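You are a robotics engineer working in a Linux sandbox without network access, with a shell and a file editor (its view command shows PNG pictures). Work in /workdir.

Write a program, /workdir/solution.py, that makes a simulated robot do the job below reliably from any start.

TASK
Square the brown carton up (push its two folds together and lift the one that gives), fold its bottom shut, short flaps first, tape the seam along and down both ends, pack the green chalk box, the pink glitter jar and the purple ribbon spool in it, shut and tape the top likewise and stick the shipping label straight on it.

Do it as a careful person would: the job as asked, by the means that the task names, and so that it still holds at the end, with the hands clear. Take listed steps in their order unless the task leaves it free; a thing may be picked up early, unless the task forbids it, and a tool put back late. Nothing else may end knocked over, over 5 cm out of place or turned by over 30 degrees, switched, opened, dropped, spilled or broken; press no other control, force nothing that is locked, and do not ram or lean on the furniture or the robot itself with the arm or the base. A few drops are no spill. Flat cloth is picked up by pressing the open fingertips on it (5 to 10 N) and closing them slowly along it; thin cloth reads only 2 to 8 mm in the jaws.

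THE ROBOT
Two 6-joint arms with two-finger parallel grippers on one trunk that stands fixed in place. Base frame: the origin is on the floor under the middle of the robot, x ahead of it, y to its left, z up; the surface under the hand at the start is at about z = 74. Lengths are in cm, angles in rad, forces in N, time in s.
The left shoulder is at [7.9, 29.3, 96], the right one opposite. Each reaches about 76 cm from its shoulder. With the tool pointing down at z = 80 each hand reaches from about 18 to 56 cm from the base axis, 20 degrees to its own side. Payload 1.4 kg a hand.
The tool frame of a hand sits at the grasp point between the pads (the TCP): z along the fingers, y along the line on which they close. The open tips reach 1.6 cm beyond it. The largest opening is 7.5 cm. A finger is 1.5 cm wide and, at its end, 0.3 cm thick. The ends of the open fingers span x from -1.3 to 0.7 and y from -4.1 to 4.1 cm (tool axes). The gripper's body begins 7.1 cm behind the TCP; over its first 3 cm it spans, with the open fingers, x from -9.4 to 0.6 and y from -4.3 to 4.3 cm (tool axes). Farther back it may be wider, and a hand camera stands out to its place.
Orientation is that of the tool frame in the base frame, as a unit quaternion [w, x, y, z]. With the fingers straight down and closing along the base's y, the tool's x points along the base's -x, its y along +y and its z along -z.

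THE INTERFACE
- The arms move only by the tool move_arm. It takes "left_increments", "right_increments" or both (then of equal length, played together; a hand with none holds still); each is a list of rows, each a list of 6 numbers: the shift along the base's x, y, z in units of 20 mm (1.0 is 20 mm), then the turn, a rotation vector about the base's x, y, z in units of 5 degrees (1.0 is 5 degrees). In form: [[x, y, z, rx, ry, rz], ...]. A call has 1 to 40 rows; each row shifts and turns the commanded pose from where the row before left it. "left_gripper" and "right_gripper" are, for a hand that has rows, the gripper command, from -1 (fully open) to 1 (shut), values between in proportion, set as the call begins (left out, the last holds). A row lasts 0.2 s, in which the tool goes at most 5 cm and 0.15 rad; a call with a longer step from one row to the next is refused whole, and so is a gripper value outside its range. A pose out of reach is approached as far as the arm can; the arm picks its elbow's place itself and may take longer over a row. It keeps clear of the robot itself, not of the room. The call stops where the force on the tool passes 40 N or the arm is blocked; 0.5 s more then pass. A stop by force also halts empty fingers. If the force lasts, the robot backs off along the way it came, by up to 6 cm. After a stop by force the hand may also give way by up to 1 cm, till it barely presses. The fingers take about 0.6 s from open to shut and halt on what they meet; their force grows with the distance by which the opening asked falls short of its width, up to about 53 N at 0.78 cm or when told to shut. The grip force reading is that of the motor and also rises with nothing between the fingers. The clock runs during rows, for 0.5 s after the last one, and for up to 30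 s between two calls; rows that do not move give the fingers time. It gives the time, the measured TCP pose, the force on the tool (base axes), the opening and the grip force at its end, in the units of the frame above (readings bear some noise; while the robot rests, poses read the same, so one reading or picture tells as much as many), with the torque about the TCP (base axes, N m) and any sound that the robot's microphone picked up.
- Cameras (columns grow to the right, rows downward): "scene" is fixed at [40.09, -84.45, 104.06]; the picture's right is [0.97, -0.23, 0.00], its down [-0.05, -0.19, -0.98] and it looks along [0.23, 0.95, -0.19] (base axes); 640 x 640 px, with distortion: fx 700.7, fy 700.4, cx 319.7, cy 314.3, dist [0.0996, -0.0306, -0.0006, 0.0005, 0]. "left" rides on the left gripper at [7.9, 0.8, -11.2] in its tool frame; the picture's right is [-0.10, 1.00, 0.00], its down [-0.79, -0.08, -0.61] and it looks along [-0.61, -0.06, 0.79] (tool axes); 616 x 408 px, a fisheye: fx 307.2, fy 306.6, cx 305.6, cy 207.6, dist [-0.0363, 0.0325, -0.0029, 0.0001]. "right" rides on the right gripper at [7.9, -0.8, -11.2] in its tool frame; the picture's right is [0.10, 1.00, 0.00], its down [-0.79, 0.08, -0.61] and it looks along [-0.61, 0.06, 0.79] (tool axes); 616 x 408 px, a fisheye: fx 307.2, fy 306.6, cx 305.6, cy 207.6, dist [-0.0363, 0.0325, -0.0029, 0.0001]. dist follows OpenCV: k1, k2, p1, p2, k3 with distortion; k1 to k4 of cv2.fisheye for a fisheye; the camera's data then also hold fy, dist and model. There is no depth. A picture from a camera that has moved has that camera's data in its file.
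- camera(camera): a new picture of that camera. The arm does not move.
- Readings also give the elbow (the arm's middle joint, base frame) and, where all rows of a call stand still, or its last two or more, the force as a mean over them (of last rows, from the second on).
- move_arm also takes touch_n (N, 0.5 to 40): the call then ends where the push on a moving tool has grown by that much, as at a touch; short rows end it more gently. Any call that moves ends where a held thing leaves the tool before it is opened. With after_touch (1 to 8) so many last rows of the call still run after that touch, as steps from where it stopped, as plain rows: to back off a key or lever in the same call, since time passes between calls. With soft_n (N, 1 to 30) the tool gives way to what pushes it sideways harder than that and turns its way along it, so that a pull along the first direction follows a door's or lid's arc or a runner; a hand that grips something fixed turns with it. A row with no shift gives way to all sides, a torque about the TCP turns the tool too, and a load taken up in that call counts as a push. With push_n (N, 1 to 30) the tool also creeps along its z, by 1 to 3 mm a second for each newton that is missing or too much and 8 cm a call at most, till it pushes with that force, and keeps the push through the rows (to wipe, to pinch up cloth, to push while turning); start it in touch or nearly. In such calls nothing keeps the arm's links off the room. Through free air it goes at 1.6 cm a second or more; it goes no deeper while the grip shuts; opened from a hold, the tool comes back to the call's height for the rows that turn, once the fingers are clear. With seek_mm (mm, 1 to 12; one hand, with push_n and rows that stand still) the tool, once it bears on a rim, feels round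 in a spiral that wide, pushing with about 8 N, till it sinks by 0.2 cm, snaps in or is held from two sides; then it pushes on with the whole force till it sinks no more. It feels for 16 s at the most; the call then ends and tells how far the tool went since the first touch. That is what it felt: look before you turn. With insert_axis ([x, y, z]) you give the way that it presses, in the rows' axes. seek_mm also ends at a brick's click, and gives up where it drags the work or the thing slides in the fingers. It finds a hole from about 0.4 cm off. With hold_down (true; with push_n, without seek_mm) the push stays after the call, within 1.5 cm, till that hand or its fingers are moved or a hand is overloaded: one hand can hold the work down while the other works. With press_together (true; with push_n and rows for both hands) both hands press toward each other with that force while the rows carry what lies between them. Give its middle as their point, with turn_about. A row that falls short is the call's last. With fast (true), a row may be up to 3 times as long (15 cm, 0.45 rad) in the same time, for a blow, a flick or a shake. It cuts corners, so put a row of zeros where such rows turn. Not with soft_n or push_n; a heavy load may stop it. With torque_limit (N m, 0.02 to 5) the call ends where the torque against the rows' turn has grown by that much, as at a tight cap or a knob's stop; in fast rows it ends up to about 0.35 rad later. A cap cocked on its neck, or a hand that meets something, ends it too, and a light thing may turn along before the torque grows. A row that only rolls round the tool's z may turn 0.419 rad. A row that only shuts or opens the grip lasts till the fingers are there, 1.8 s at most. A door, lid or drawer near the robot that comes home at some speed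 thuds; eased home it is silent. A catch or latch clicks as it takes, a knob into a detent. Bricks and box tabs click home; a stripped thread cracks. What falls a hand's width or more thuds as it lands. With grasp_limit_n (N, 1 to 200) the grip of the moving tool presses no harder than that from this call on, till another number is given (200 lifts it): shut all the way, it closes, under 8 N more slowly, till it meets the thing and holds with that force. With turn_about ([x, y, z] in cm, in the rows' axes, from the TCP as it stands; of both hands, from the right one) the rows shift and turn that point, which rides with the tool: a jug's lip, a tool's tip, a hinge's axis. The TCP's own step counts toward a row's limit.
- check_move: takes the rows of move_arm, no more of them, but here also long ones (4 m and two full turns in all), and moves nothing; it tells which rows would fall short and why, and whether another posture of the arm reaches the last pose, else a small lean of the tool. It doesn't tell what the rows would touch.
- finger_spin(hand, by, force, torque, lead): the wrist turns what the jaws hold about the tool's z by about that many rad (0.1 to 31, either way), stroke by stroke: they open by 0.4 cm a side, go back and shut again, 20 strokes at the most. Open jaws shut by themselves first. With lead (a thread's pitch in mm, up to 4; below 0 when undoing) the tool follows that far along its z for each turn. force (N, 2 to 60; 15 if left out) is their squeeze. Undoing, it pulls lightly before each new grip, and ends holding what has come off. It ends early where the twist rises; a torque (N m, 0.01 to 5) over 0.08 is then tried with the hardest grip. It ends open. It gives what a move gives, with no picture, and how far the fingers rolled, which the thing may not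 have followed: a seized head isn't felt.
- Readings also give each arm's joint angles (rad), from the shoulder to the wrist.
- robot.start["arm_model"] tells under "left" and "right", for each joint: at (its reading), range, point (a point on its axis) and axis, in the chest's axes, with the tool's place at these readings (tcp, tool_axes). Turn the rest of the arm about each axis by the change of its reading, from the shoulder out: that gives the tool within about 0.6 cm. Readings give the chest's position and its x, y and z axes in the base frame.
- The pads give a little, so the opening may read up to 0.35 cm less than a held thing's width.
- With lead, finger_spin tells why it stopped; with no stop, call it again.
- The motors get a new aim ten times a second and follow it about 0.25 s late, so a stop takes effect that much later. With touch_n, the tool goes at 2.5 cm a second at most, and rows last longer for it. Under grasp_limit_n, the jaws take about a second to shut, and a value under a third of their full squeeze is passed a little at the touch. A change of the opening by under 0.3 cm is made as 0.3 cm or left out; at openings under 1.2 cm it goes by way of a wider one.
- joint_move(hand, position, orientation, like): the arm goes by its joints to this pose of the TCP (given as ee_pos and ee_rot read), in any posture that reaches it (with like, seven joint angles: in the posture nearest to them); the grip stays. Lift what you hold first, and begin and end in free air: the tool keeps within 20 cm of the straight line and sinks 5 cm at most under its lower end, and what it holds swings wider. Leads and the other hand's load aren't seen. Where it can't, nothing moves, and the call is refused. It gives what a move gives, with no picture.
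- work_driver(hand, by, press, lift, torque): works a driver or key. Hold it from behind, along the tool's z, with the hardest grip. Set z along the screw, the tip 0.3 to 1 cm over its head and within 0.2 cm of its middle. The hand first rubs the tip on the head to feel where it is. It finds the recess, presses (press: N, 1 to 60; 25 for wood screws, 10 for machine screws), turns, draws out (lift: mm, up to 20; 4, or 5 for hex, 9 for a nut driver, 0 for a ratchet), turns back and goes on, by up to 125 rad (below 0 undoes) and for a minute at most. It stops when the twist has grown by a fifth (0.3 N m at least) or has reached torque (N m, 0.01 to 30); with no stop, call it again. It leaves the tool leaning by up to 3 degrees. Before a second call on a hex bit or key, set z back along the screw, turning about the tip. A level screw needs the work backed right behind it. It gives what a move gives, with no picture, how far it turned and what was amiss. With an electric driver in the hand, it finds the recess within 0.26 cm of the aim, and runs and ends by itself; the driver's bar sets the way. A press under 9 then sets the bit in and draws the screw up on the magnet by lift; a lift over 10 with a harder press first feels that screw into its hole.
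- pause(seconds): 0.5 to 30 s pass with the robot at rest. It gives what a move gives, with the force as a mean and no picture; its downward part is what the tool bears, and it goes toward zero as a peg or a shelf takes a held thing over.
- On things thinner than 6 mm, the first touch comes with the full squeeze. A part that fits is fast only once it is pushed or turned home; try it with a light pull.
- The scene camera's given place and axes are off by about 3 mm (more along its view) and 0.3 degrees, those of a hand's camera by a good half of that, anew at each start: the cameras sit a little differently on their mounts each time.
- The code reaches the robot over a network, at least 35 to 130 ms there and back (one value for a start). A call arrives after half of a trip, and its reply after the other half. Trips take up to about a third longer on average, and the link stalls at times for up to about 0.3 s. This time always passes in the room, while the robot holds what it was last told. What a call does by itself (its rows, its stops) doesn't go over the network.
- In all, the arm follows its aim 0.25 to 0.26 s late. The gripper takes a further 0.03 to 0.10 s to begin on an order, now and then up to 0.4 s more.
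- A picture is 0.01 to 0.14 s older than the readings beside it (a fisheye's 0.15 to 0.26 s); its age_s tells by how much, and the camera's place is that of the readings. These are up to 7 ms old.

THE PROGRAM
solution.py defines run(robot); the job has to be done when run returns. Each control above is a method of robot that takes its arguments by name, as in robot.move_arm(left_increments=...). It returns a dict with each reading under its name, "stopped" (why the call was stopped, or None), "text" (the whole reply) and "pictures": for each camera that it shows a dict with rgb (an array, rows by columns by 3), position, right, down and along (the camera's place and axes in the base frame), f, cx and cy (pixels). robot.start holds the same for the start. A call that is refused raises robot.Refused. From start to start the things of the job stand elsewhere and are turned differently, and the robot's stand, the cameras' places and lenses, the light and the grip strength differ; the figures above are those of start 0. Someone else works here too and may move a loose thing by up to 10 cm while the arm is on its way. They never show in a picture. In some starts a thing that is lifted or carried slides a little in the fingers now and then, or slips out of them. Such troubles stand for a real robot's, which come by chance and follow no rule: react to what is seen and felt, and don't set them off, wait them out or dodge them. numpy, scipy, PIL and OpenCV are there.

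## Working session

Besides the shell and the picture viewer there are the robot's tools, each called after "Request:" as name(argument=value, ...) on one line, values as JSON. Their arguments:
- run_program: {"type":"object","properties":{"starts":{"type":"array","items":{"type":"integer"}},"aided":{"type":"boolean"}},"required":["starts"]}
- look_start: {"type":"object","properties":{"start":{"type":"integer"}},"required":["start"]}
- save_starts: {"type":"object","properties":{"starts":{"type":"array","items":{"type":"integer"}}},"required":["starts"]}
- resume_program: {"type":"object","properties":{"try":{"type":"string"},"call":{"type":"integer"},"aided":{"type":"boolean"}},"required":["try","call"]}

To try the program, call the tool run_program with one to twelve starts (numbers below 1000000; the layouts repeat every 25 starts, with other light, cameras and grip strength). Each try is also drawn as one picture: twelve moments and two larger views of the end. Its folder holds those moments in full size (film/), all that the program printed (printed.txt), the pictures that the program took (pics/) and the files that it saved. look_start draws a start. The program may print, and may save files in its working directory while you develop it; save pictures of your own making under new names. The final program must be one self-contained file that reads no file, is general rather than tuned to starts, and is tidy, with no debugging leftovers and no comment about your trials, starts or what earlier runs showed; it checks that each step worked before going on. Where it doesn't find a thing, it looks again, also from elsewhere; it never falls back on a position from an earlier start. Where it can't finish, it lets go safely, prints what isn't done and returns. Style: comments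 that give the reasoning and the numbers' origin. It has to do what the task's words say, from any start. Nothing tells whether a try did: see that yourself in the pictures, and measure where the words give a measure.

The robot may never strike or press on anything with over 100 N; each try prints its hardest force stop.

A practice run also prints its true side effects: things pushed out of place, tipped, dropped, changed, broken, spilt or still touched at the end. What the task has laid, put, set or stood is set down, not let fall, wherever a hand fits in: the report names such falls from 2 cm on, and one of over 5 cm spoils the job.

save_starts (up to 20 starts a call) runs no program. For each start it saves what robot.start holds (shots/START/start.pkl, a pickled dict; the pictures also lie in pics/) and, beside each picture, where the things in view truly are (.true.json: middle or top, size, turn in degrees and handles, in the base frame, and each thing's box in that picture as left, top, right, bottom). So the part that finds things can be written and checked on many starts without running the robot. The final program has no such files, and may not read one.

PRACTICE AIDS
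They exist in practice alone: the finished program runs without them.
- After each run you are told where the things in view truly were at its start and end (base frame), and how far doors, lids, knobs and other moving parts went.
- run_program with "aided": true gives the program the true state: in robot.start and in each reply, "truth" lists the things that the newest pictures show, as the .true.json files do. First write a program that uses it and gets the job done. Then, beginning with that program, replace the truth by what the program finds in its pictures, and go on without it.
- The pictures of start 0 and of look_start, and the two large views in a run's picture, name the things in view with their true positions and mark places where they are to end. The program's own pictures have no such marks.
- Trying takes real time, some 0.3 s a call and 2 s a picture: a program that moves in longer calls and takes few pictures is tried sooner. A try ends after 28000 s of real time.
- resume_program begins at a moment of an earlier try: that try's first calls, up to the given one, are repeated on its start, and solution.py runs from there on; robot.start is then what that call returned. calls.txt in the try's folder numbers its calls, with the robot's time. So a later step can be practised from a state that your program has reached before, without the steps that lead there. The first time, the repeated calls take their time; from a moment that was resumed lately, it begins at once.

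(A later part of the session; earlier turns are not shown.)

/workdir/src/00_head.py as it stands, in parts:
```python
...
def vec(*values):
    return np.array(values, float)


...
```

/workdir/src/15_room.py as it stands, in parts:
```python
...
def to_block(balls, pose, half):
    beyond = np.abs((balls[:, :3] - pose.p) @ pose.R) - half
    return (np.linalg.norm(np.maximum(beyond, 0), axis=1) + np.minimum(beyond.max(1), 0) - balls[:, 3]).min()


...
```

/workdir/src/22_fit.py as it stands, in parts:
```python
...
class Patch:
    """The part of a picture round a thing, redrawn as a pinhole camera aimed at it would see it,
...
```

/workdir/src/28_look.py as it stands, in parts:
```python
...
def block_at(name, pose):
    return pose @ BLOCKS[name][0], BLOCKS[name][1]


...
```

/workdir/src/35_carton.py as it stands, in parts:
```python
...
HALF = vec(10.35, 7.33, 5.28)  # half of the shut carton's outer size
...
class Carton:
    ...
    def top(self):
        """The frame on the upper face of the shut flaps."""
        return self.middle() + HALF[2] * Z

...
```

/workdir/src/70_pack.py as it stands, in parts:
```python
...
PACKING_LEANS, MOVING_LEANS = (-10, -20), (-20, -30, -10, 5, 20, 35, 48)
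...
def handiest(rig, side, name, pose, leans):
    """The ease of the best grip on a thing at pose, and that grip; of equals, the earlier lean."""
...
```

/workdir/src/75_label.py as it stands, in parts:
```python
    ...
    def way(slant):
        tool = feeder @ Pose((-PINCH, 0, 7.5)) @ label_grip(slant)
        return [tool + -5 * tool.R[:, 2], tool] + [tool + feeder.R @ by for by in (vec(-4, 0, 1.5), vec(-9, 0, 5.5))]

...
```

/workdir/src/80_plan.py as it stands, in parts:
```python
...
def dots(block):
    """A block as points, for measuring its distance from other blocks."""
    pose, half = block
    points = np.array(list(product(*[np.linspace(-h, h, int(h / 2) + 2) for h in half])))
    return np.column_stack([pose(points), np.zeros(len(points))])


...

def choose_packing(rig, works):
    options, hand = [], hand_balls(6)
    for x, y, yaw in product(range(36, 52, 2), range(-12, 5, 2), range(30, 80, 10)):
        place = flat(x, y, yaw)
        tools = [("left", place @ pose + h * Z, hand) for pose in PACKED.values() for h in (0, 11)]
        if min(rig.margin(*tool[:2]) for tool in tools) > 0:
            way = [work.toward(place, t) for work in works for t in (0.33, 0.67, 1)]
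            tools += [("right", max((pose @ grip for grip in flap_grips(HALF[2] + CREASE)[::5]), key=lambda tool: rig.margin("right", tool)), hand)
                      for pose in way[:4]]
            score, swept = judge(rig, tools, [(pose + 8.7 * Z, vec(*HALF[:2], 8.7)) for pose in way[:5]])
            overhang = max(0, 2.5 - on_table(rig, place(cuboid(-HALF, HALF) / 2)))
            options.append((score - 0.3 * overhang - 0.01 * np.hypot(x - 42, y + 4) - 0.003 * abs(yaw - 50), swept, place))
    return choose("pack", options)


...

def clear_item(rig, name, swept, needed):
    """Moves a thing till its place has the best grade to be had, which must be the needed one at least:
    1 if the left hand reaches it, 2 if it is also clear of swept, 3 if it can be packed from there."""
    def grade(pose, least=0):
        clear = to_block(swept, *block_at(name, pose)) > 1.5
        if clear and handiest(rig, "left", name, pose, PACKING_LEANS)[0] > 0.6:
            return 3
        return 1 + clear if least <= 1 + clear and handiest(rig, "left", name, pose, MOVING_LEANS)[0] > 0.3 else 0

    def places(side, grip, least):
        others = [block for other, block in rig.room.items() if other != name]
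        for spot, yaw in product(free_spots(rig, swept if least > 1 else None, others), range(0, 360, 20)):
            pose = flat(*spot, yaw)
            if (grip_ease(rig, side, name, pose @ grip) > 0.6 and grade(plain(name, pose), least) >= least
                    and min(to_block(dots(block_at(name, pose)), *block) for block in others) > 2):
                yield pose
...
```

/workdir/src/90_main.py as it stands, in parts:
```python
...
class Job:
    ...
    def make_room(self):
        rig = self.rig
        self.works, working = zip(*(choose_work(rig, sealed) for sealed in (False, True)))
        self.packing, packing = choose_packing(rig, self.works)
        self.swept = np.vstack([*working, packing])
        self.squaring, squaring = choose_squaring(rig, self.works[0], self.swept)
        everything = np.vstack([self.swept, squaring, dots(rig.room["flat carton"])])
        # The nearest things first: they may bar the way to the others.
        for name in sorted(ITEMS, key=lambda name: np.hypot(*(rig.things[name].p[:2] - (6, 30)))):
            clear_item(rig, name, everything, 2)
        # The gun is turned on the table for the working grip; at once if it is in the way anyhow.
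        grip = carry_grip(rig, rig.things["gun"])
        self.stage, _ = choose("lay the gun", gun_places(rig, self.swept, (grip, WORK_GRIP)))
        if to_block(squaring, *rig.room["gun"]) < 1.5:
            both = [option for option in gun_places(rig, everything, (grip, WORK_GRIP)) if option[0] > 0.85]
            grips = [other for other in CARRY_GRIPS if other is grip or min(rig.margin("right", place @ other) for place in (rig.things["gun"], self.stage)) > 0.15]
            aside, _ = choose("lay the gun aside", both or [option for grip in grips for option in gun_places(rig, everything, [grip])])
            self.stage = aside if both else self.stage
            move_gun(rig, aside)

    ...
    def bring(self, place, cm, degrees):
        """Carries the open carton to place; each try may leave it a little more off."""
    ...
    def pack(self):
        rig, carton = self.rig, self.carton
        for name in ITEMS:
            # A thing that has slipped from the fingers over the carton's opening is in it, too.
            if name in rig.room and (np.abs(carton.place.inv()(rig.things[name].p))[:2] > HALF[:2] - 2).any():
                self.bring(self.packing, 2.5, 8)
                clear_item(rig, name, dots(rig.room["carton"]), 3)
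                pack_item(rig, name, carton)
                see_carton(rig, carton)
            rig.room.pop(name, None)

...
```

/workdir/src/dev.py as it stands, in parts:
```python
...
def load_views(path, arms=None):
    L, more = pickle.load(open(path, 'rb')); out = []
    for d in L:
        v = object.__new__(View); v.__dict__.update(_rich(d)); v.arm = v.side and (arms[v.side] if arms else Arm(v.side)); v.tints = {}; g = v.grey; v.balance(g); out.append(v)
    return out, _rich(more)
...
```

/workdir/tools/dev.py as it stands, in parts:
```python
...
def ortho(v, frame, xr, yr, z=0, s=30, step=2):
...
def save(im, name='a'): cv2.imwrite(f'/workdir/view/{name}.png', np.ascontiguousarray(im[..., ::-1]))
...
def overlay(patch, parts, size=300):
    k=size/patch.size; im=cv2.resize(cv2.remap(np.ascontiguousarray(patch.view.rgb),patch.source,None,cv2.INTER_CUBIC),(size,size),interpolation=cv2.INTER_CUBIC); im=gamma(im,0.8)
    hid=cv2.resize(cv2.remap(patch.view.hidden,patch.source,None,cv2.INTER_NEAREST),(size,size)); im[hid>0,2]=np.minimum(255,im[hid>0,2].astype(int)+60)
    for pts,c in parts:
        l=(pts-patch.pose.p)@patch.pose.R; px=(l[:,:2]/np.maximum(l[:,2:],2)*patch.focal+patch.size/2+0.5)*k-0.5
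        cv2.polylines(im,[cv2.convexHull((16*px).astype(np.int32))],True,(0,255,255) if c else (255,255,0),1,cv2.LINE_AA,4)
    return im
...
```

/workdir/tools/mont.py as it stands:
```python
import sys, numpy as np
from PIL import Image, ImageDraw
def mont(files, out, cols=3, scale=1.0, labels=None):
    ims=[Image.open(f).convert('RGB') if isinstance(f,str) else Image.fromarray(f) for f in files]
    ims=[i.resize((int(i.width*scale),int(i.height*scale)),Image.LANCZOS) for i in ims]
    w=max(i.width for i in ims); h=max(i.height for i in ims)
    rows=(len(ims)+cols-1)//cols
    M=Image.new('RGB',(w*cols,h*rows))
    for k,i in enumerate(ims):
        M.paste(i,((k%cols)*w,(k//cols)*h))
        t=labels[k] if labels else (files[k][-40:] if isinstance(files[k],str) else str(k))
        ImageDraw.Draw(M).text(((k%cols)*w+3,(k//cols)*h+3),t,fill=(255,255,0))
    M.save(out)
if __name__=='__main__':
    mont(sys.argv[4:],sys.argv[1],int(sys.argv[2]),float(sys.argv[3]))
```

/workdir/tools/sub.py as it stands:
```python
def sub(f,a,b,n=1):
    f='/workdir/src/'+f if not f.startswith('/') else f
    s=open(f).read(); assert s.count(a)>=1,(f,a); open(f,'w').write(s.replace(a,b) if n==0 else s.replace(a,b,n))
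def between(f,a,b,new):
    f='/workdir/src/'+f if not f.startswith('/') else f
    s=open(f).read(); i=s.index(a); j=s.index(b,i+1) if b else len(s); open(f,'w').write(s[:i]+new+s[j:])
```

```bash
cd /workdir; python3 - <<'E'
exec(open('/workdir/tools/sub.py').read())
sub('80_plan.py','''def clear_item(rig, name, swept, needed):
    """Moves a thing till its place has the best grade to be had, which must be the needed one at least:
    1 if the left hand reaches it, 2 if it is also clear of swept, 3 if it can be packed from there."""
    def grade(pose, least=0):
        clear = to_block(swept, *block_at(name, pose)) > 1.5
        if clear and handiest(rig, "left", name, pose, PACKING_LEANS)[0] > 0.6:
            return 3
''','''def clear_item(rig, name, swept, packing, needed):
    """Moves a thing till its place has the best grade to be had, which must be the needed one at least:
    1 if the left hand reaches it, 2 if it is also clear of swept, 3 if it can be packed from there
    while the carton stands at packing."""
    def grade(pose, least=0):
        clear, later = to_block(swept, *block_at(name, pose)) > 1.5, copy(rig)
        later.room = {**rig.room, "carton": open_block(packing)}
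        if clear and handiest(later, "left", name, pose, PACKING_LEANS)[0] > 0.6:
            return 3
''')
sub('80_plan.py','''[(pose + 8.7 * Z, vec(*HALF[:2], 8.7)) for pose in way[:5]])''','''map(open_block, way[:5]))''')
sub('80_plan.py','''def choose_packing(''','''def open_block(place):
    """The block that the carton takes up with its bottom shut and its top open."""
    return place + 8.7 * Z, vec(*HALF[:2], 8.7)


def choose_packing(''')
sub('90_main.py','clear_item(rig, name, everything, 2)','clear_item(rig, name, everything, self.packing, 2)')
sub('90_main.py','''                clear_item(rig, name, dots(rig.room["carton"]), 3)
''','''                if handiest(rig, "left", name, rig.things[name], MOVING_LEANS)[0] < 0.6:  # the carton bars the way to it
                    self.bring(self.works[1], 2.5, 8)
                    clear_item(rig, name, self.swept, self.packing, 2)
                    self.bring(self.packing, 2.5, 8)
                clear_item(rig, name, dots(rig.room["carton"]), carton.place, 3)
''')
E
cat src/60_tape.py; sed -n '/===== 9/,$p' runs/095_start101/log.txt | cut -c1-180 | head -90
```

```text
# ---------------------------------------------------------------- the tape gun
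# Frame: origin on the table under the pressure roller as the gun lies on its side plate,
# x from the handle to the head, y toward the blade and the roll.

ROLLER, MIDPLANE, HANDLE = 1.2, 2.9, 2.2  # the roller's radius, the middle plane's height, the handle's width
GUN_WEIGHT, GUN_MIDDLE = 3.5, vec(-12, 5, MIDPLANE)
GUN_BALLS = np.array([(0, 0, z, 1.4) for z in (-1.6, 0, 1.6)] + [(-3, 1.5, z, 1.8) for z in (-1.2, 1.2)]
                     + [(-10.5 + 2.8 * cosd(t), 6.2 + 2.8 * sind(t), 0, 2.9) for t in range(0, 360, 45)]
                     + [(x, 3.35, 0, 1.9) for x in np.arange(-28.5, -14, 2.5)]) + (0, 0, MIDPLANE, 0)


def on_handle(x, lean, camera_to_head=False):
    return Pose((x, 3.35, MIDPLANE - 0.4), axes(vec(sind(lean), 0, -cosd(lean)), y=-Y if camera_to_head else Y))


# Only the working grip lets the wrist lead the gun along the seam, but it takes a gun only near by and
# turned to the left. The others reach ever farther, and hold it ever farther from its weight.
WORK_GRIP = on_handle(-19, 10, True)
CARRY_GRIPS = [on_handle(*at) for at in ((-21.5, 10), (-21.5, 25), (-22, 40), (-24, 48))]


def carry_grip(rig, *places):
    """The first grip in which the gun is easily reached at all these places, or else the best."""
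    return max(CARRY_GRIPS, key=lambda grip: min(0.15, *(rig.margin("right", place @ grip) for place in places)))


def burden(rig, grip):
    """Tells the right arm that it bears the gun in this grip."""
    arm = rig.arms["right"]
    arm.holds, arm.held = ("gun", grip), placed(grip.inv(), GUN_BALLS)
    arm.weight, arm.weight_at, arm.push_at = GUN_WEIGHT, grip.inv()(GUN_MIDDLE), grip.inv()(MIDPLANE * Z)


def take_gun(rig, choose):
    find(rig, "gun", "right")
    grip = close_in(rig, "right", "gun", choose, 6.0, hover=7)
    rig.homes.setdefault("gun", rig.things["gun"])
    rig.grip("right", 0, grasp_limit_n=200)
    st(rig, 'gun', 'right')  # DEV
    if not -0.4 < rig.gap("right") - HANDLE < 0.7:
        raise Trouble("missed the gun's handle")
    burden(rig, grip)
    del rig.room["gun"]
    rise(rig, "right", 5, speed=1.0)
    showgun(rig, grip)  # DEV


def lay_gun(rig, place):
    grip = rig.arms["right"].holds[1]
    travel(rig, "right", eased(rig, "right", place @ grip + 4 * Z), speed=2.2)
    rig.settle("right")
    showgun(rig, grip)  # DEV
    rig.go("right", eased(rig, "right", place @ grip), speed=0.6)
    rig.arms["right"].empty()
    rig.go("right", rig.aim("right"))  # the arm no longer bears its weight
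    rig.grip("right", 6.0)
    put(rig, "gun", place)
    showerr(rig, "gun", place)  # DEV
    rise(rig, "right", 7)
    showerr(rig, "gun", place)  # DEV


def move_gun(rig, place):
    for _ in range(3):
        if alike(rig.things["gun"], place, 2.5, 8):
            return
        take_gun(rig, lambda gun: carry_grip(rig, gun, place))
        lay_gun(rig, place)
        find(rig, "gun", "right")
    raise Trouble("the gun does not come to lie where it should")


def measure_grip(rig):
    """How the gun truly sits in the working grip, from the rims of its roll and core in the hand's camera."""
    def grip(dx, dy, dz, pitch):
        return WORK_GRIP.turned(rot(Y, pitch), WORK_GRIP.p) + (dx, dy, dz)

    def misses(numbers):
        return ((view.project((tool @ grip(*numbers).inv())(points)) - pixels) * normals).sum(1)

    view, tool, ring, numbers = rig.look("right"), rig.where("right"), circle(1, 0, 90), np.zeros(4)
    warmth = view.chroma[..., 0] - view.chroma[..., 1]
    for reach in (35, 15, 7, 4):
        gun, found = tool @ grip(*numbers).inv(), []
        # Glare may bleach the roll, so its blue core leads.
        for radius, channel in [(3.75, -warmth)] + [(5.5, warmth)] * (reach < 10):
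            rim = radius * ring + (-10.5, 6.2, 5.3)
            pixels, normals, sharp = view.edges(channel, gun(rim), ring @ gun.R.T, np.cross(Z, ring) @ gun.R.T, reach, 0.1)
            found.append((rim[sharp], pixels[sharp], normals[sharp]))
        points, pixels, normals = map(np.concatenate, zip(*found))
        if len(points) < 15:
            raise Trouble("the gun is not in the hand as it should be")
        numbers = least_squares(lambda numbers: np.r_[misses(numbers), reach * numbers * (0, 1, 1, 0.03)], numbers, loss="soft_l1").x
    note("  grip", numbers, len(points), np.median(np.abs(misses(numbers))))  # DEV
    numbers[1:] -= (numbers[1], 0, 1.2)  # what a gun that sits true reads, by the dark seam round its core
    burden(rig, grip(*numbers))
    if not alike(grip(*numbers), WORK_GRIP, 1.6, 7):
        raise Trouble("the gun has slid in the fingers")
    return grip(*numbers)


def gun_tool(x, z, lean, grip=WORK_GRIP):
    """The tool, in the carton's top frame, with the roller at (x, z) and the handle leaning lean
    degrees the way it goes."""
    along, toward_blade = vec(-sind(lean), 0, -cosd(lean)), vec(-cosd(lean), 0, sind(lean))
    return Pose((x, 0, z), np.column_stack([along, toward_blade, np.cross(along, toward_blade)])) @ Pose(-MIDPLANE * Z) @ grip


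AT_WALL = HALF[0] + ROLLER
TAIL = -4.1  # where the strip ends on each end wall: short of the other seam's strip
BRACE = tip_at(vec(6, -5.6, 0), aslant(-60, 68), EDGE)  # beside the gun's way, on the far flap


def tape_seam(rig, carton):
    """Rolls one strip up the right end, along the seam and down the left end, where the blade cuts
    it. The left hand holds the flaps down, then the carton against the roller's push. Once the tape
    sticks the strip is finished come what may, as breaking off would tear it."""
    top, arm = carton.top(), rig.arms["right"]

    def roll(x, z, lean, ahead, down, rest=0):
        held = vec(0, 0, rig.arms["left"].push[2]) - 0.6 * ahead * top.R[:, 0]
        rig.play({"right": rig.line("right", top @ gun_tool(x, z, lean, grip), speed=0.5, spin=0.05), "left": [rig.aim("left")]},
                 pushes={"right": top.R @ vec(ahead, 0, -down), "left": held}, rest=rest)
        at = top.inv()(rig.where("right")(arm.push_at))
        note(f'#{rig.robot.n}', f1((x, z, lean, ahead, down)), 'at', f1(at), 'box', f1((top.inv() @ true_box(rig)).p[:2]), rig.reply.get('heard', ''), flapstr(rig.robot.truth)[10:24])  # DEV
        return at

    def lay(x, z, lean, ahead, down, rest=0):
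        """The tape sticks only under some 3 N, and then it is heard to rip off the roll; else press harder."""
        rig.sounds = ""
        for harder in (1, 1.2, 1.4):
            at = roll(x, z, lean, harder * ahead, harder * down, rest)
            if "snap" in rig.sounds:
                raise Trouble("the tape has torn")
            if "rip" in rig.sounds:
                break
            rest = 2
        return at

    travel(rig, "right", top @ gun_tool(-15, TAIL, -10), speed=2.2, rest=2)
    grip = measure_grip(rig)
    hold_shut(rig, carton)
    roll(-AT_WALL - 0.9, TAIL, -10, 0, 0)
    rig.settle("right", point=arm.push_at)
    showgun(rig, grip)  # DEV
    roll(-AT_WALL, TAIL, -10, 0, 0)
    lay(-AT_WALL, TAIL, -10, 5, 0, rest=2)
    x, _, z = lay(-AT_WALL, -1.4, -10, 5, 0)
    # Over the edge the roller springs forward, 1.2 cm for each newton; it goes on from where it has got to.
    for z in np.arange(max(z + 0.4, -0.8), 3, 0.4):
        if x > -9.0:  # the long flaps begin 0.7 cm short of the wall
            break
        x = roll(-AT_WALL + max(0, z - 0.4), z, -10, 2.8, 0)[0]
    arm.aim, arm.push = top @ gun_tool(x, ROLLER, -10, grip), -5 * Z
    lay(-4, ROLLER, -10, 0.3, 5.5)
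    carton.flaps[:] = 90
    rig.play({"left": [rig.aim("left")] * 2}, pushes={"left": NO_PUSH})
    rig.go("left", rig.aim("left") + (3 * Z + 2 * top.R[:, 0]), speed=1)
    rig.go("left", top @ BRACE + 3 * Z, top @ BRACE + 1.5 * Z, gap=0)
    rig.go("left", top @ BRACE, speed=0.5)
    rig.play({"left": [top @ BRACE] * 3}, pushes={"left": -9.5 * Z})
    lay(2, ROLLER, 20, 0.3, 5.5)
    z = lay(8.5, ROLLER, 55, 0.3, 5.5)[2]
    for x in np.arange(9.2, 14.5, 0.5):
        if z < 0:
            break
        z = roll(x, ROLLER, 55, 0.3, 4.5)[2]
    roll(AT_WALL, -1.5, 55, -3, 0.5)
    roll(AT_WALL, -1.6, 55, -5, 0)
    lay(AT_WALL, TAIL, 55, -5, 0)
    # Raising the handle by some 20 degrees brings the blade onto the tape.
    for lean in (27, 18, 10):
        roll(AT_WALL, TAIL, lean, -3.5, 0)
        if "snap" in rig.sounds:
            break
    roll(AT_WALL, TAIL, lean, 0, 0)
    roll(AT_WALL + 3, TAIL, 27, 0, 0)
    rig.go("right", top @ gun_tool(AT_WALL + 4, 3, 27, grip), speed=1)
    rig.play({"left": [rig.aim("left")] * 2}, pushes={"left": NO_PUSH})
    rig.shift("left", 5 * Z)
    rig.room["carton"] = carton.block()


def shows(views, face, spots, beside):
    """The share of the spots on a face of the carton (a frame, z outward) that look unlike the bare card
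    beside each, by the best of the views that face it; None if none does."""
    shares = []
    for view in views:
        points = face(np.stack([spots, *beside]))
        clear = view.sample(1.0 - view.hidden, points.reshape(-1, 3)).reshape(points.shape[:2]).min(0) > 0.9
        if unit(view.pose.p - face.p) @ face.R[:, 2] > 0.3 and clear.mean() > 0.8:
            looks = np.array([[view.sample(channel, row[clear]) for channel in (np.log(view.light), *view.chroma.transpose(2, 0, 1))] for row in points])
            # Tape and label differ from card by 0.3 and more in these logarithms, card from card by under 0.1.
            shares.append(np.mean(np.linalg.norm(looks[0] - looks[1:], axis=1).min(0) > 0.15))
    return max(shares, default=None)


def check_tape(views, carton):
    """The strip must lie on both flaps all along, and run 3 cm down the ends, as far as these are in view."""
    top = carton.top()
    faces = [(top, np.arange(-9, 9.1, 1))] + [(top @ Pose(g * HALF[0] * X, rot(Y, 90 * g)), g * np.arange(1, 3.1, 0.4)) for g in (1, -1)]
    for face, xs in faces:
        spots = np.array([(x, y, 0) for x in xs for y in (-0.8, 0.8)])
        share = shows(views, face, spots, [spots * (1, 0, 0) + y * Y for y in (-5, 5)])
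        note("  tape", share)  # DEV
        if share is not None and share < 0.8:
            raise Trouble("the tape does not cover the seam and both ends")
===== 9 tape its top
  sees gun [ 53.7 -73.3  10.5] 0.77 2
  hover 580 gun [-0.1  0.7  0.6] 0.72
      err -0.5 -0.7 yaw -0.9
  hover 586 gun [-0.2 -0.2 -0.6] 0.67
      err -0.7 -0.6 yaw -1.5
#588 gun r tip 34.3 -73.1 74.8 lag 0.2 -0.0 -0.1 (0 0 0) F (0 2 -1) g 2.2
    gun centre off 0.1 -0.8 0.2 yaw 10.0 tilt 1
  grip [ 0.2  0.  -0.3  3.1] 88 0.47
  confirm [ 0.8  1.  -0.1] 0.98 0.91
#597 down 28 l tip 44.9 -12.6 85.5 lag -0.2 -0.3 0.6 (-1 0 0) F (0 -2 14) g 3.96
  #597  box 49.1 -16.4 79.2 yaw 139 z (0 0 10) wall 88.2 B -,-,-,90 T 90,90,90,90
#598 -12.4 -4.1 -10.0 0.0 0.0 at -11.8 0.3 -5.5 box 0.2 0.5  B -,-,-,90 T 9
    gun centre off -0.6 -0.1 0.2 yaw 117.0 tilt 94
#602 -11.5 -4.1 -10.0 0.0 0.0 at -12.0 0.0 -4.0 box 0.2 0.5  B -,-,-,90 T 9
#603 -11.5 -4.1 -10.0 5.0 0.0 at -11.8 0.1 -4.1 box 0.2 0.5 rip B -,-,-,90 T 9
#604 -11.5 -1.4 -10.0 5.0 0.0 at -11.8 0.1 -0.9 box 0.2 0.5 rip B -,-,-,90 T 9
#605 -11.5 -0.5 -10.0 2.8 0.0 at -10.5 0.0 0.4 box 0.2 0.5 rip B -,-,-,90 T 9
#606 -11.5 -0.1 -10.0 2.8 0.0 at -8.8 0.6 0.6 box 0.2 0.5  B -,-,-,90 T 9
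#607 -4.0 1.2 -10.0 0.3 5.5 at -4.4 0.2 0.9 box 0.2 0.5 snap, rip B -,-,-,90 T 9
TROUBLE the tape has torn ['tape_seam:lay(-4, ROLLER, -10, 0.3, 5.5)', 'lay:raise Trouble("the tape has torn")']
    gun centre off 0.5 -0.9 -0.1 yaw 11.0 tilt 2
      err -0.9 -0.9 yaw -0.5
      err -0.9 -0.9 yaw -0.5
  #630 SEE 49.1 -16.8 141.6 S sh -2 (90 90 85 85) q 0.94 | err 0.3 0.4 -0.1 1 wall 88.2 B -,-,-,90 T 90,90,90,90
  sees gun [ 53.6 -74.1   9.7] 0.76 2
  hover 637 gun [0.2 0.7 0.1] 0.73
      err -0.5 -0.6 yaw -1.2
  hover 643 gun [-0.2 -0.   0. ] 0.68
      err -0.7 -0.6 yaw -1.1
#645 gun r tip 34.8 -73.3 74.7 lag 0.4 0.1 -0.2 (0 -1 0) F (-1 2 0) g 2.2
    gun centre off 0.3 -0.8 0.2 yaw 10.0 tilt 1
  grip [ 0.3  0.1 -0.3  2.2] 88 0.53
  confirm [0.8 1.1 0.3] 0.98 0.9
#653 down 28 l tip 43.4 -12.4 85.4 lag -1.0 0.6 0.5 (1 2 0) F (-1 0 18) g 4.0
  #653  box 48.6 -16.9 79.2 yaw 143 z (0 0 10) wall 88.2 B -,-,-,90 T 90,90,90,90
#654 -12.4 -4.1 -10.0 0.0 0.0 at -11.7 0.3 -5.4 box 0.3 0.4  B -,-,-,90 T 9
    gun centre off -0.6 -0.2 0.2 yaw 118.0 tilt 94
#658 -11.5 -4.1 -10.0 0.0 0.0 at -11.7 0.0 -4.1 box 0.3 0.4  B -,-,-,90 T 9
#659 -11.5 -4.1 -10.0 5.0 0.0 at -11.6 0.0 -4.3 box 0.3 0.4 rip B -,-,-,90 T 9
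#660 -11.5 -1.4 -10.0 5.0 0.0 at -11.7 0.0 -1.3 box 0.3 0.4 rip B -,-,-,90 T 9
#661 -11.5 -0.8 -10.0 2.8 0.0 at -11.3 -0.1 -0.7 box 0.3 0.4  B -,-,-,90 T 9
#662 -11.5 -0.4 -10.0 2.8 0.0 at -10.8 0.0 0.0 box 0.3 0.4  B -,-,-,90 T 9
#663 -11.5 0.0 -10.0 2.8 0.0 at -9.7 0.3 0.6 box 0.3 0.4  B -,-,-,90 T 9
#664 -11.5 0.4 -10.0 2.8 0.0 at -8.4 0.6 0.6 box 0.3 0.4  B -,-,-,90 T 9
#665 -4.0 1.2 -10.0 0.3 5.5 at -4.3 0.1 0.9 box 0.3 0.4 rip, rip B -,-,-,90 T 9
  ERR 671 left [-0.004, 0.088, 0.023, 0.146] roll
#671 2.0 1.2 20.0 0.3 5.5 at 2.5 0.2 1.2 box 0.3 0.4 rip, rip, rip, rip B -,-,-,90 T 9
  ERR 672 left [-0.004, 0.087, 0.024, 0.146] roll
#672 8.5 1.2 55.0 0.3 5.5 at 8.6 -0.3 1.5 box 0.3 0.4 rip, rip, rip, rip B -,-,-,90 T 9
  ERR 673 left [-0.005, 0.089, 0.02, 0.151] roll
#673 9.2 1.2 55.0 0.3 4.5 at 9.4 -0.5 1.4 box 0.3 0.4  B -,-,-,90 T 9
  ERR 674 left [-0.005, 0.089, 0.02, 0.151] roll
#674 9.7 1.2 55.0 0.3 4.5 at 10.9 -0.6 0.4 box 0.3 0.4  B -,-,-,90 T 9
  ERR 675 left [-0.004, 0.087, 0.024, 0.146] roll
#675 10.2 1.2 55.0 0.3 4.5 at 11.7 0.6 -1.7 box 0.3 0.4  B -,-,-,90 T 9
  ERR 676 left [-0.003, 0.09, 0.034, 0.137] roll
#676 11.5 -1.5 55.0 -3.0 0.5 at 11.0 0.5 -1.8 box 0.3 0.4  B -,-,-,90 T 9
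  ERR 677 left [-0.002, 0.091, 0.04, 0.144] roll
#677 11.5 -1.6 55.0 -5.0 0.0 at 11.0 0.4 -1.8 box 0.3 0.4 rip B -,-,-,90 T 9
  ERR 678 left [-0.002, 0.093, 0.035, 0.15] roll
#678 11.5 -4.1 55.0 -5.0 0.0 at 11.1 -0.1 -3.7 box 0.3 0.4 rip B -,-,-,90 T 9
  ERR 679 left [-0.006, 0.092, 0.017, 0.151] roll
#679 11.5 -4.1 27.0 -3.5 0.0 at 11.8 -0.3 -3.9 box 0.3 0.4 snap B -,-,-,90 T 9
  ERR 680 left [-0.005, 0.085, 0.012, 0.128] roll
#680 11.5 -4.1 27.0 0.0 0.0 at 12.1 -0.4 -3.9 box 0.3 0.4  B -,-,-,90 T 9
  ERR 681 left [-0.005, 0.084, 0.015, 0.126] roll
#681 14.5 -4.1 27.0 0.0 0.0 at 14.9 -0.5 -3.7 box 0.3 0.4  B -,-,-,90 T 9
    gun centre off 0.5 -0.8 -0.2 yaw 12.0 tilt 1
      err -1.1 -0.7 yaw 0.0
      err -1.1 -0.7 yaw 0.0
  #698 SEE 49.1 -16.6 141.4 S sh -5 (90 90 90 90) q 0.93 | err 0.2 0.5 -0.1 1 wall 88.2 B -,-,-,90 T 90,90,90,90
  tape 0.71
TROUBLE the tape does not cover the seam and both ends ['check_tape:raise Trouble("the tape does not cover t']
  #706 SEE 49.2 -16.6 141.1 S sh -2 (90 90 90 90) q 0.93 | err 0.3 0.6 -0.1 1 wall 88.2 B -,-,-,90 T 90,90,90,90
  sees gun [ 53.4 -72.6  12. ] 0.76 2
  hover 713 gun [ 0.2  0.5 -0.6] 0.72
      err -0.5 -0.7 yaw -0.5
  hover 719 gun [-0.3 -0.2 -0.4] 0.68
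      err -0.7 -0.6 yaw -0.9
#721 gun r tip 34.1 -72.7 74.7 lag -0.1 -0.1 -0.2 (0 0 0) F (1 -2 -1) g 2.2
    gun centre off 0.7 -0.8 0.2 yaw 11.0 tilt 1
  grip [-0.2  0.  -0.3  2. ] 82 0.47
  confirm [0.6 1.  1.4] 0.98 0.9
  ERR 729 left [-0.006, 0.133, 0.013, 0.05] hold_shut
#729 down 28 l tip 43.4 -12.1 85.4 lag -1.1 0.8 0.5 (1 2 0) F (-5 5 15) g 4.0
  #729  box 48.6 -16.9 79.2 yaw 142 z (0 0 10) wall 88.2 B -,-,-,90 T 90,90,90,90
  ERR 730 left [-0.006, 0.133, 0.013, 0.05] roll
#730 -12.4 -4.1 -10.0 0.0 0.0 at -11.8 0.5 -5.2 box 0.3 0.6  B -,-,-,90 T 9
    gun centre off -0.7 -0.1 0.4 yaw 123.0 tilt 93
```

```bash
cd /workdir; grep -h -B4 "snap, rip\|rip, snap" runs/*/log.txt | grep -v "ERR" | grep -B3 "snap" | cut -c1-110 | tail -60
```

```text
  SOUND 316 ['rip, snap, rip']
--
#229 -11.5 -0.5 -10.0 3.5 0.0 at -11.1 0.2 -0.7 box 0.0 0.1 -5.3
#230 -11.5 -0.1 -10.0 3.5 0.0 at -10.8 0.1 -0.0 box 0.0 0.1 -5.3
#231 -11.5 0.3 -10.0 3.5 0.0 at -9.1 0.2 1.0 box 0.0 0.1 -5.3
  SOUND 232 ['snap, rip, rip']
--
#234 -11.5 0.3 -10.0 3.5 0.0 at -10.7 0.1 0.3 box 0.0 -0.2 -5.3 [] B 92,99,85,84 T 
#235 -11.5 0.7 -10.0 3.5 0.0 at -7.3 0.5 1.3 box 0.0 -0.2 -5.3 [] B 92,99,85,84 T 
#236 -4.0 1.2 -10.0 0.3 5.0 at -4.4 0.1 1.2 box 0.0 -0.2 -5.3 [] B 92,99,85,84 T 
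  SOUND 242 ['snap, rip, rip, rip, rip']
--
#245 10.8 1.2 55.0 0.3 5.0 at 12.0 0.8 -1.6 box 0.6 -0.3 -5.3 [] B 92,99,87,86 T 
#246 11.5 -1.8 55.0 -2.0 2.0 at 11.6 1.0 -3.3 box 0.6 -0.3 -5.3 [] B 92,99,87,86 T 
#247 11.5 -4.1 55.0 -3.5 0.3 at 11.7 0.2 -4.2 box 0.6 -0.3 -5.3 [] B 92,99,87,86 T 
  SOUND 248 ['rip, snap']
--
#230 11.5 -1.8 55.0 -3.0 0.5 at 11.1 0.5 -1.8 box 0.1 0.2  B 90,90,90,90 
#231 11.5 -1.9 55.0 -5.0 0.0 at 11.1 0.5 -1.8 box 0.1 0.2 rip B 90,90,90,90 
#232 11.5 -4.1 55.0 -5.0 0.0 at 11.2 0.3 -3.7 box 0.1 0.2 rip B 90,90,90,90 
#233 11.5 -4.1 27.0 -3.5 0.0 at 11.7 -0.1 -3.8 box 0.1 0.2 rip, snap B 90,90,90,90 
--
#263 11.5 -1.8 55.0 -3.0 0.5 at 11.1 0.6 -1.8 box 0.0 0.2  B 90,92,90,90 
#264 11.5 -1.9 55.0 -5.0 0.0 at 11.2 0.5 -1.8 box -0.0 0.2 rip B 90,92,90,90 
#265 11.5 -4.1 55.0 -5.0 0.0 at 11.1 0.3 -3.5 box -0.0 0.2 rip B 90,92,90,90 
#266 11.5 -4.1 27.0 -3.5 0.0 at 11.5 -0.0 -3.6 box -0.6 0.1 snap, rip, snap B 90,92,90,90 
--
#663 11.5 -1.5 55.0 -3.0 0.5 at 11.2 1.0 -1.9 box 0.1 0.2  B -,-,-,90 T 9
#664 11.5 -1.6 55.0 -5.0 0.0 at 11.3 0.9 -1.9 box 0.1 0.2 rip B -,-,-,90 T 9
#665 11.5 -4.1 55.0 -5.0 0.0 at 11.3 0.6 -3.8 box 0.1 0.2 rip B -,-,-,90 T 9
#666 11.5 -4.1 27.0 -3.5 0.0 at 11.7 0.3 -4.0 box -0.3 0.0 rip, rip, snap B -,-,-,90 T 9
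--
#597 11.5 -1.5 55.0 -3.0 0.5 at 11.2 0.7 -2.2 box 0.3 0.1  B -,-,-,- T 90
#598 11.5 -1.6 55.0 -5.0 0.0 at 11.3 0.7 -2.2 box 0.3 0.1 rip B -,-,-,- T 90
#599 11.5 -4.1 55.0 -5.0 0.0 at 11.3 0.3 -4.1 box 0.3 0.1 rip B -,-,-,- T 90
#600 11.5 -4.1 27.0 -3.5 0.0 at 12.1 0.2 -4.3 box 0.3 0.1 rip, rip, snap B -,-,-,- T 90
--
#338 11.5 -1.6 55.0 -5.0 0.0 at 10.9 0.4 -1.8 box 0.3 0.8 rip B 90,90,90,90 
#339 11.5 -4.1 55.0 -5.0 0.0 at 10.9 0.1 -3.8 box 0.3 0.8 rip B 90,90,90,90 
#340 11.5 -4.1 27.0 -3.5 0.0 at 11.5 -0.3 -3.7 box 0.0 0.7 rip, snap B 90,90,90,90 
--
#604 -11.5 -1.4 -10.0 5.0 0.0 at -11.8 0.1 -0.9 box 0.2 0.5 rip B -,-,-,90 T 9
#605 -11.5 -0.5 -10.0 2.8 0.0 at -10.5 0.0 0.4 box 0.2 0.5 rip B -,-,-,90 T 9
#606 -11.5 -0.1 -10.0 2.8 0.0 at -8.8 0.6 0.6 box 0.2 0.5  B -,-,-,90 T 9
#607 -4.0 1.2 -10.0 0.3 5.5 at -4.4 0.2 0.9 box 0.2 0.5 snap, rip B -,-,-,90 T 9
--
#672 11.5 -1.5 55.0 -3.0 0.5 at 11.4 0.4 -1.9 box -0.0 0.3  B -,-,-,90 T 9
#673 11.5 -1.6 55.0 -5.0 0.0 at 11.4 0.4 -1.9 box -0.0 0.3 rip B -,-,-,90 T 9
#674 11.5 -4.1 55.0 -5.0 0.0 at 11.4 0.1 -3.8 box -0.0 0.3 rip B -,-,-,90 T 9
#675 11.5 -4.1 27.0 -3.5 0.0 at 11.8 -0.4 -3.9 box -0.5 0.1 snap, rip, snap B -,-,-,90 T 9
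--
#596 11.5 -1.5 55.0 -3.0 0.5 at 11.2 0.6 -2.1 box 0.1 0.2  B -,90,90,- T 
#597 11.5 -1.6 55.0 -5.0 0.0 at 11.2 0.6 -2.0 box 0.1 0.2 rip B -,90,90,- T 
#598 11.5 -4.1 55.0 -5.0 0.0 at 11.3 0.1 -3.9 box 0.1 0.2 rip B -,90,90,- T 
#599 11.5 -4.1 27.0 -3.5 0.0 at 12.0 -0.2 -4.0 box 0.1 0.2 rip, snap B -,90,90,- T 
--
#589 11.5 -1.5 55.0 -3.0 0.5 at 11.5 0.5 -2.1 box 0.3 -0.1  B 90,-,90,90 T
#590 11.5 -1.6 55.0 -5.0 0.0 at 11.6 0.4 -2.1 box 0.3 -0.1 rip B 90,-,90,90 T
#591 11.5 -4.1 55.0 -5.0 0.0 at 11.6 0.0 -3.9 box 0.3 -0.1 rip B 90,-,90,90 T
#592 11.5 -4.1 27.0 -3.5 0.0 at 11.8 0.1 -4.1 box -0.2 -0.2 rip, snap B 90,-,90,90 T
```

```bash
cd /workdir; grep "  tape \|SEE" runs/095_start101/log.txt | tail -12 | cut -c1-150; grep -h "  tape " runs/09[35]*/log.txt | sort | uniq -c; cat > /tmp/t.py <<'E'
exec(open('/workdir/tools/dev.py').read())
views,more=load_views('/workdir/runs/095_start101/tape1.pkl'); c=more['carton']; top=c.top()
ims=[]
for v in views:
    row=[cv2.resize(overlay(Patch(v,top.p,15),[],400),(400,400)), cv2.resize(ortho(v,top,(-13,13),(-9,9),s=22,step=3),(572,400))]
    ims.append(np.hstack(row))
save(np.vstack(ims))
E
rm -f view/a.png; python3 /tmp/t.py
```

```text
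  #543 SEE 49.4 -16.2 138.5 S sh -2 (90 90 -5 0) q 0.92 | err 0.3 0.6 -0.1 -2 wall 88.2 B -,90,90,90 T 89,87,1,-2
  #558 SEE 49.5 -16.3 137.8 S sh -3 (90 90 -5 40) q 0.91 | err 0.1 0.5 -0.1 1 wall 88.2 B -,-,-,90 T 89,87,42,-1
  #573 SEE 49.5 -16.2 139.2 S sh -2 (90 90 40 40) q 0.92 | err 0.1 0.4 -0.1 -0 wall 88.2 B -,-,-,90 T 89,88,41,40
  #630 SEE 49.1 -16.8 141.6 S sh -2 (90 90 85 85) q 0.94 | err 0.3 0.4 -0.1 1 wall 88.2 B -,-,-,90 T 90,90,90,90
  #698 SEE 49.1 -16.6 141.4 S sh -5 (90 90 90 90) q 0.93 | err 0.2 0.5 -0.1 1 wall 88.2 B -,-,-,90 T 90,90,90,90
  tape 0.71
  #706 SEE 49.2 -16.6 141.1 S sh -2 (90 90 90 90) q 0.93 | err 0.3 0.6 -0.1 1 wall 88.2 B -,-,-,90 T 90,90,90,90
  #774 SEE 49.1 -16.7 140.5 S sh -6 (90 90 90 90) q 0.93 | err 0.1 0.4 -0.1 2 wall 88.2 B -,-,-,90 T 90,90,90,90
  tape 0.76
  #782 SEE 49.0 -16.7 141.3 S sh -3 (90 90 90 90) q 0.93 | err 0.2 0.3 -0.1 1 wall 88.2 B -,-,-,90 T 90,90,90,90
  #850 SEE 49.1 -16.7 141.3 S sh -5 (90 90 90 90) q 0.93 | err 0.2 0.4 -0.1 1 wall 88.2 B -,-,-,90 T 90,90,90,90
  tape 0.79
      1   tape 0.71
      1   tape 0.76
      1   tape 0.79
     51   tape 1.0
     27   tape None
```

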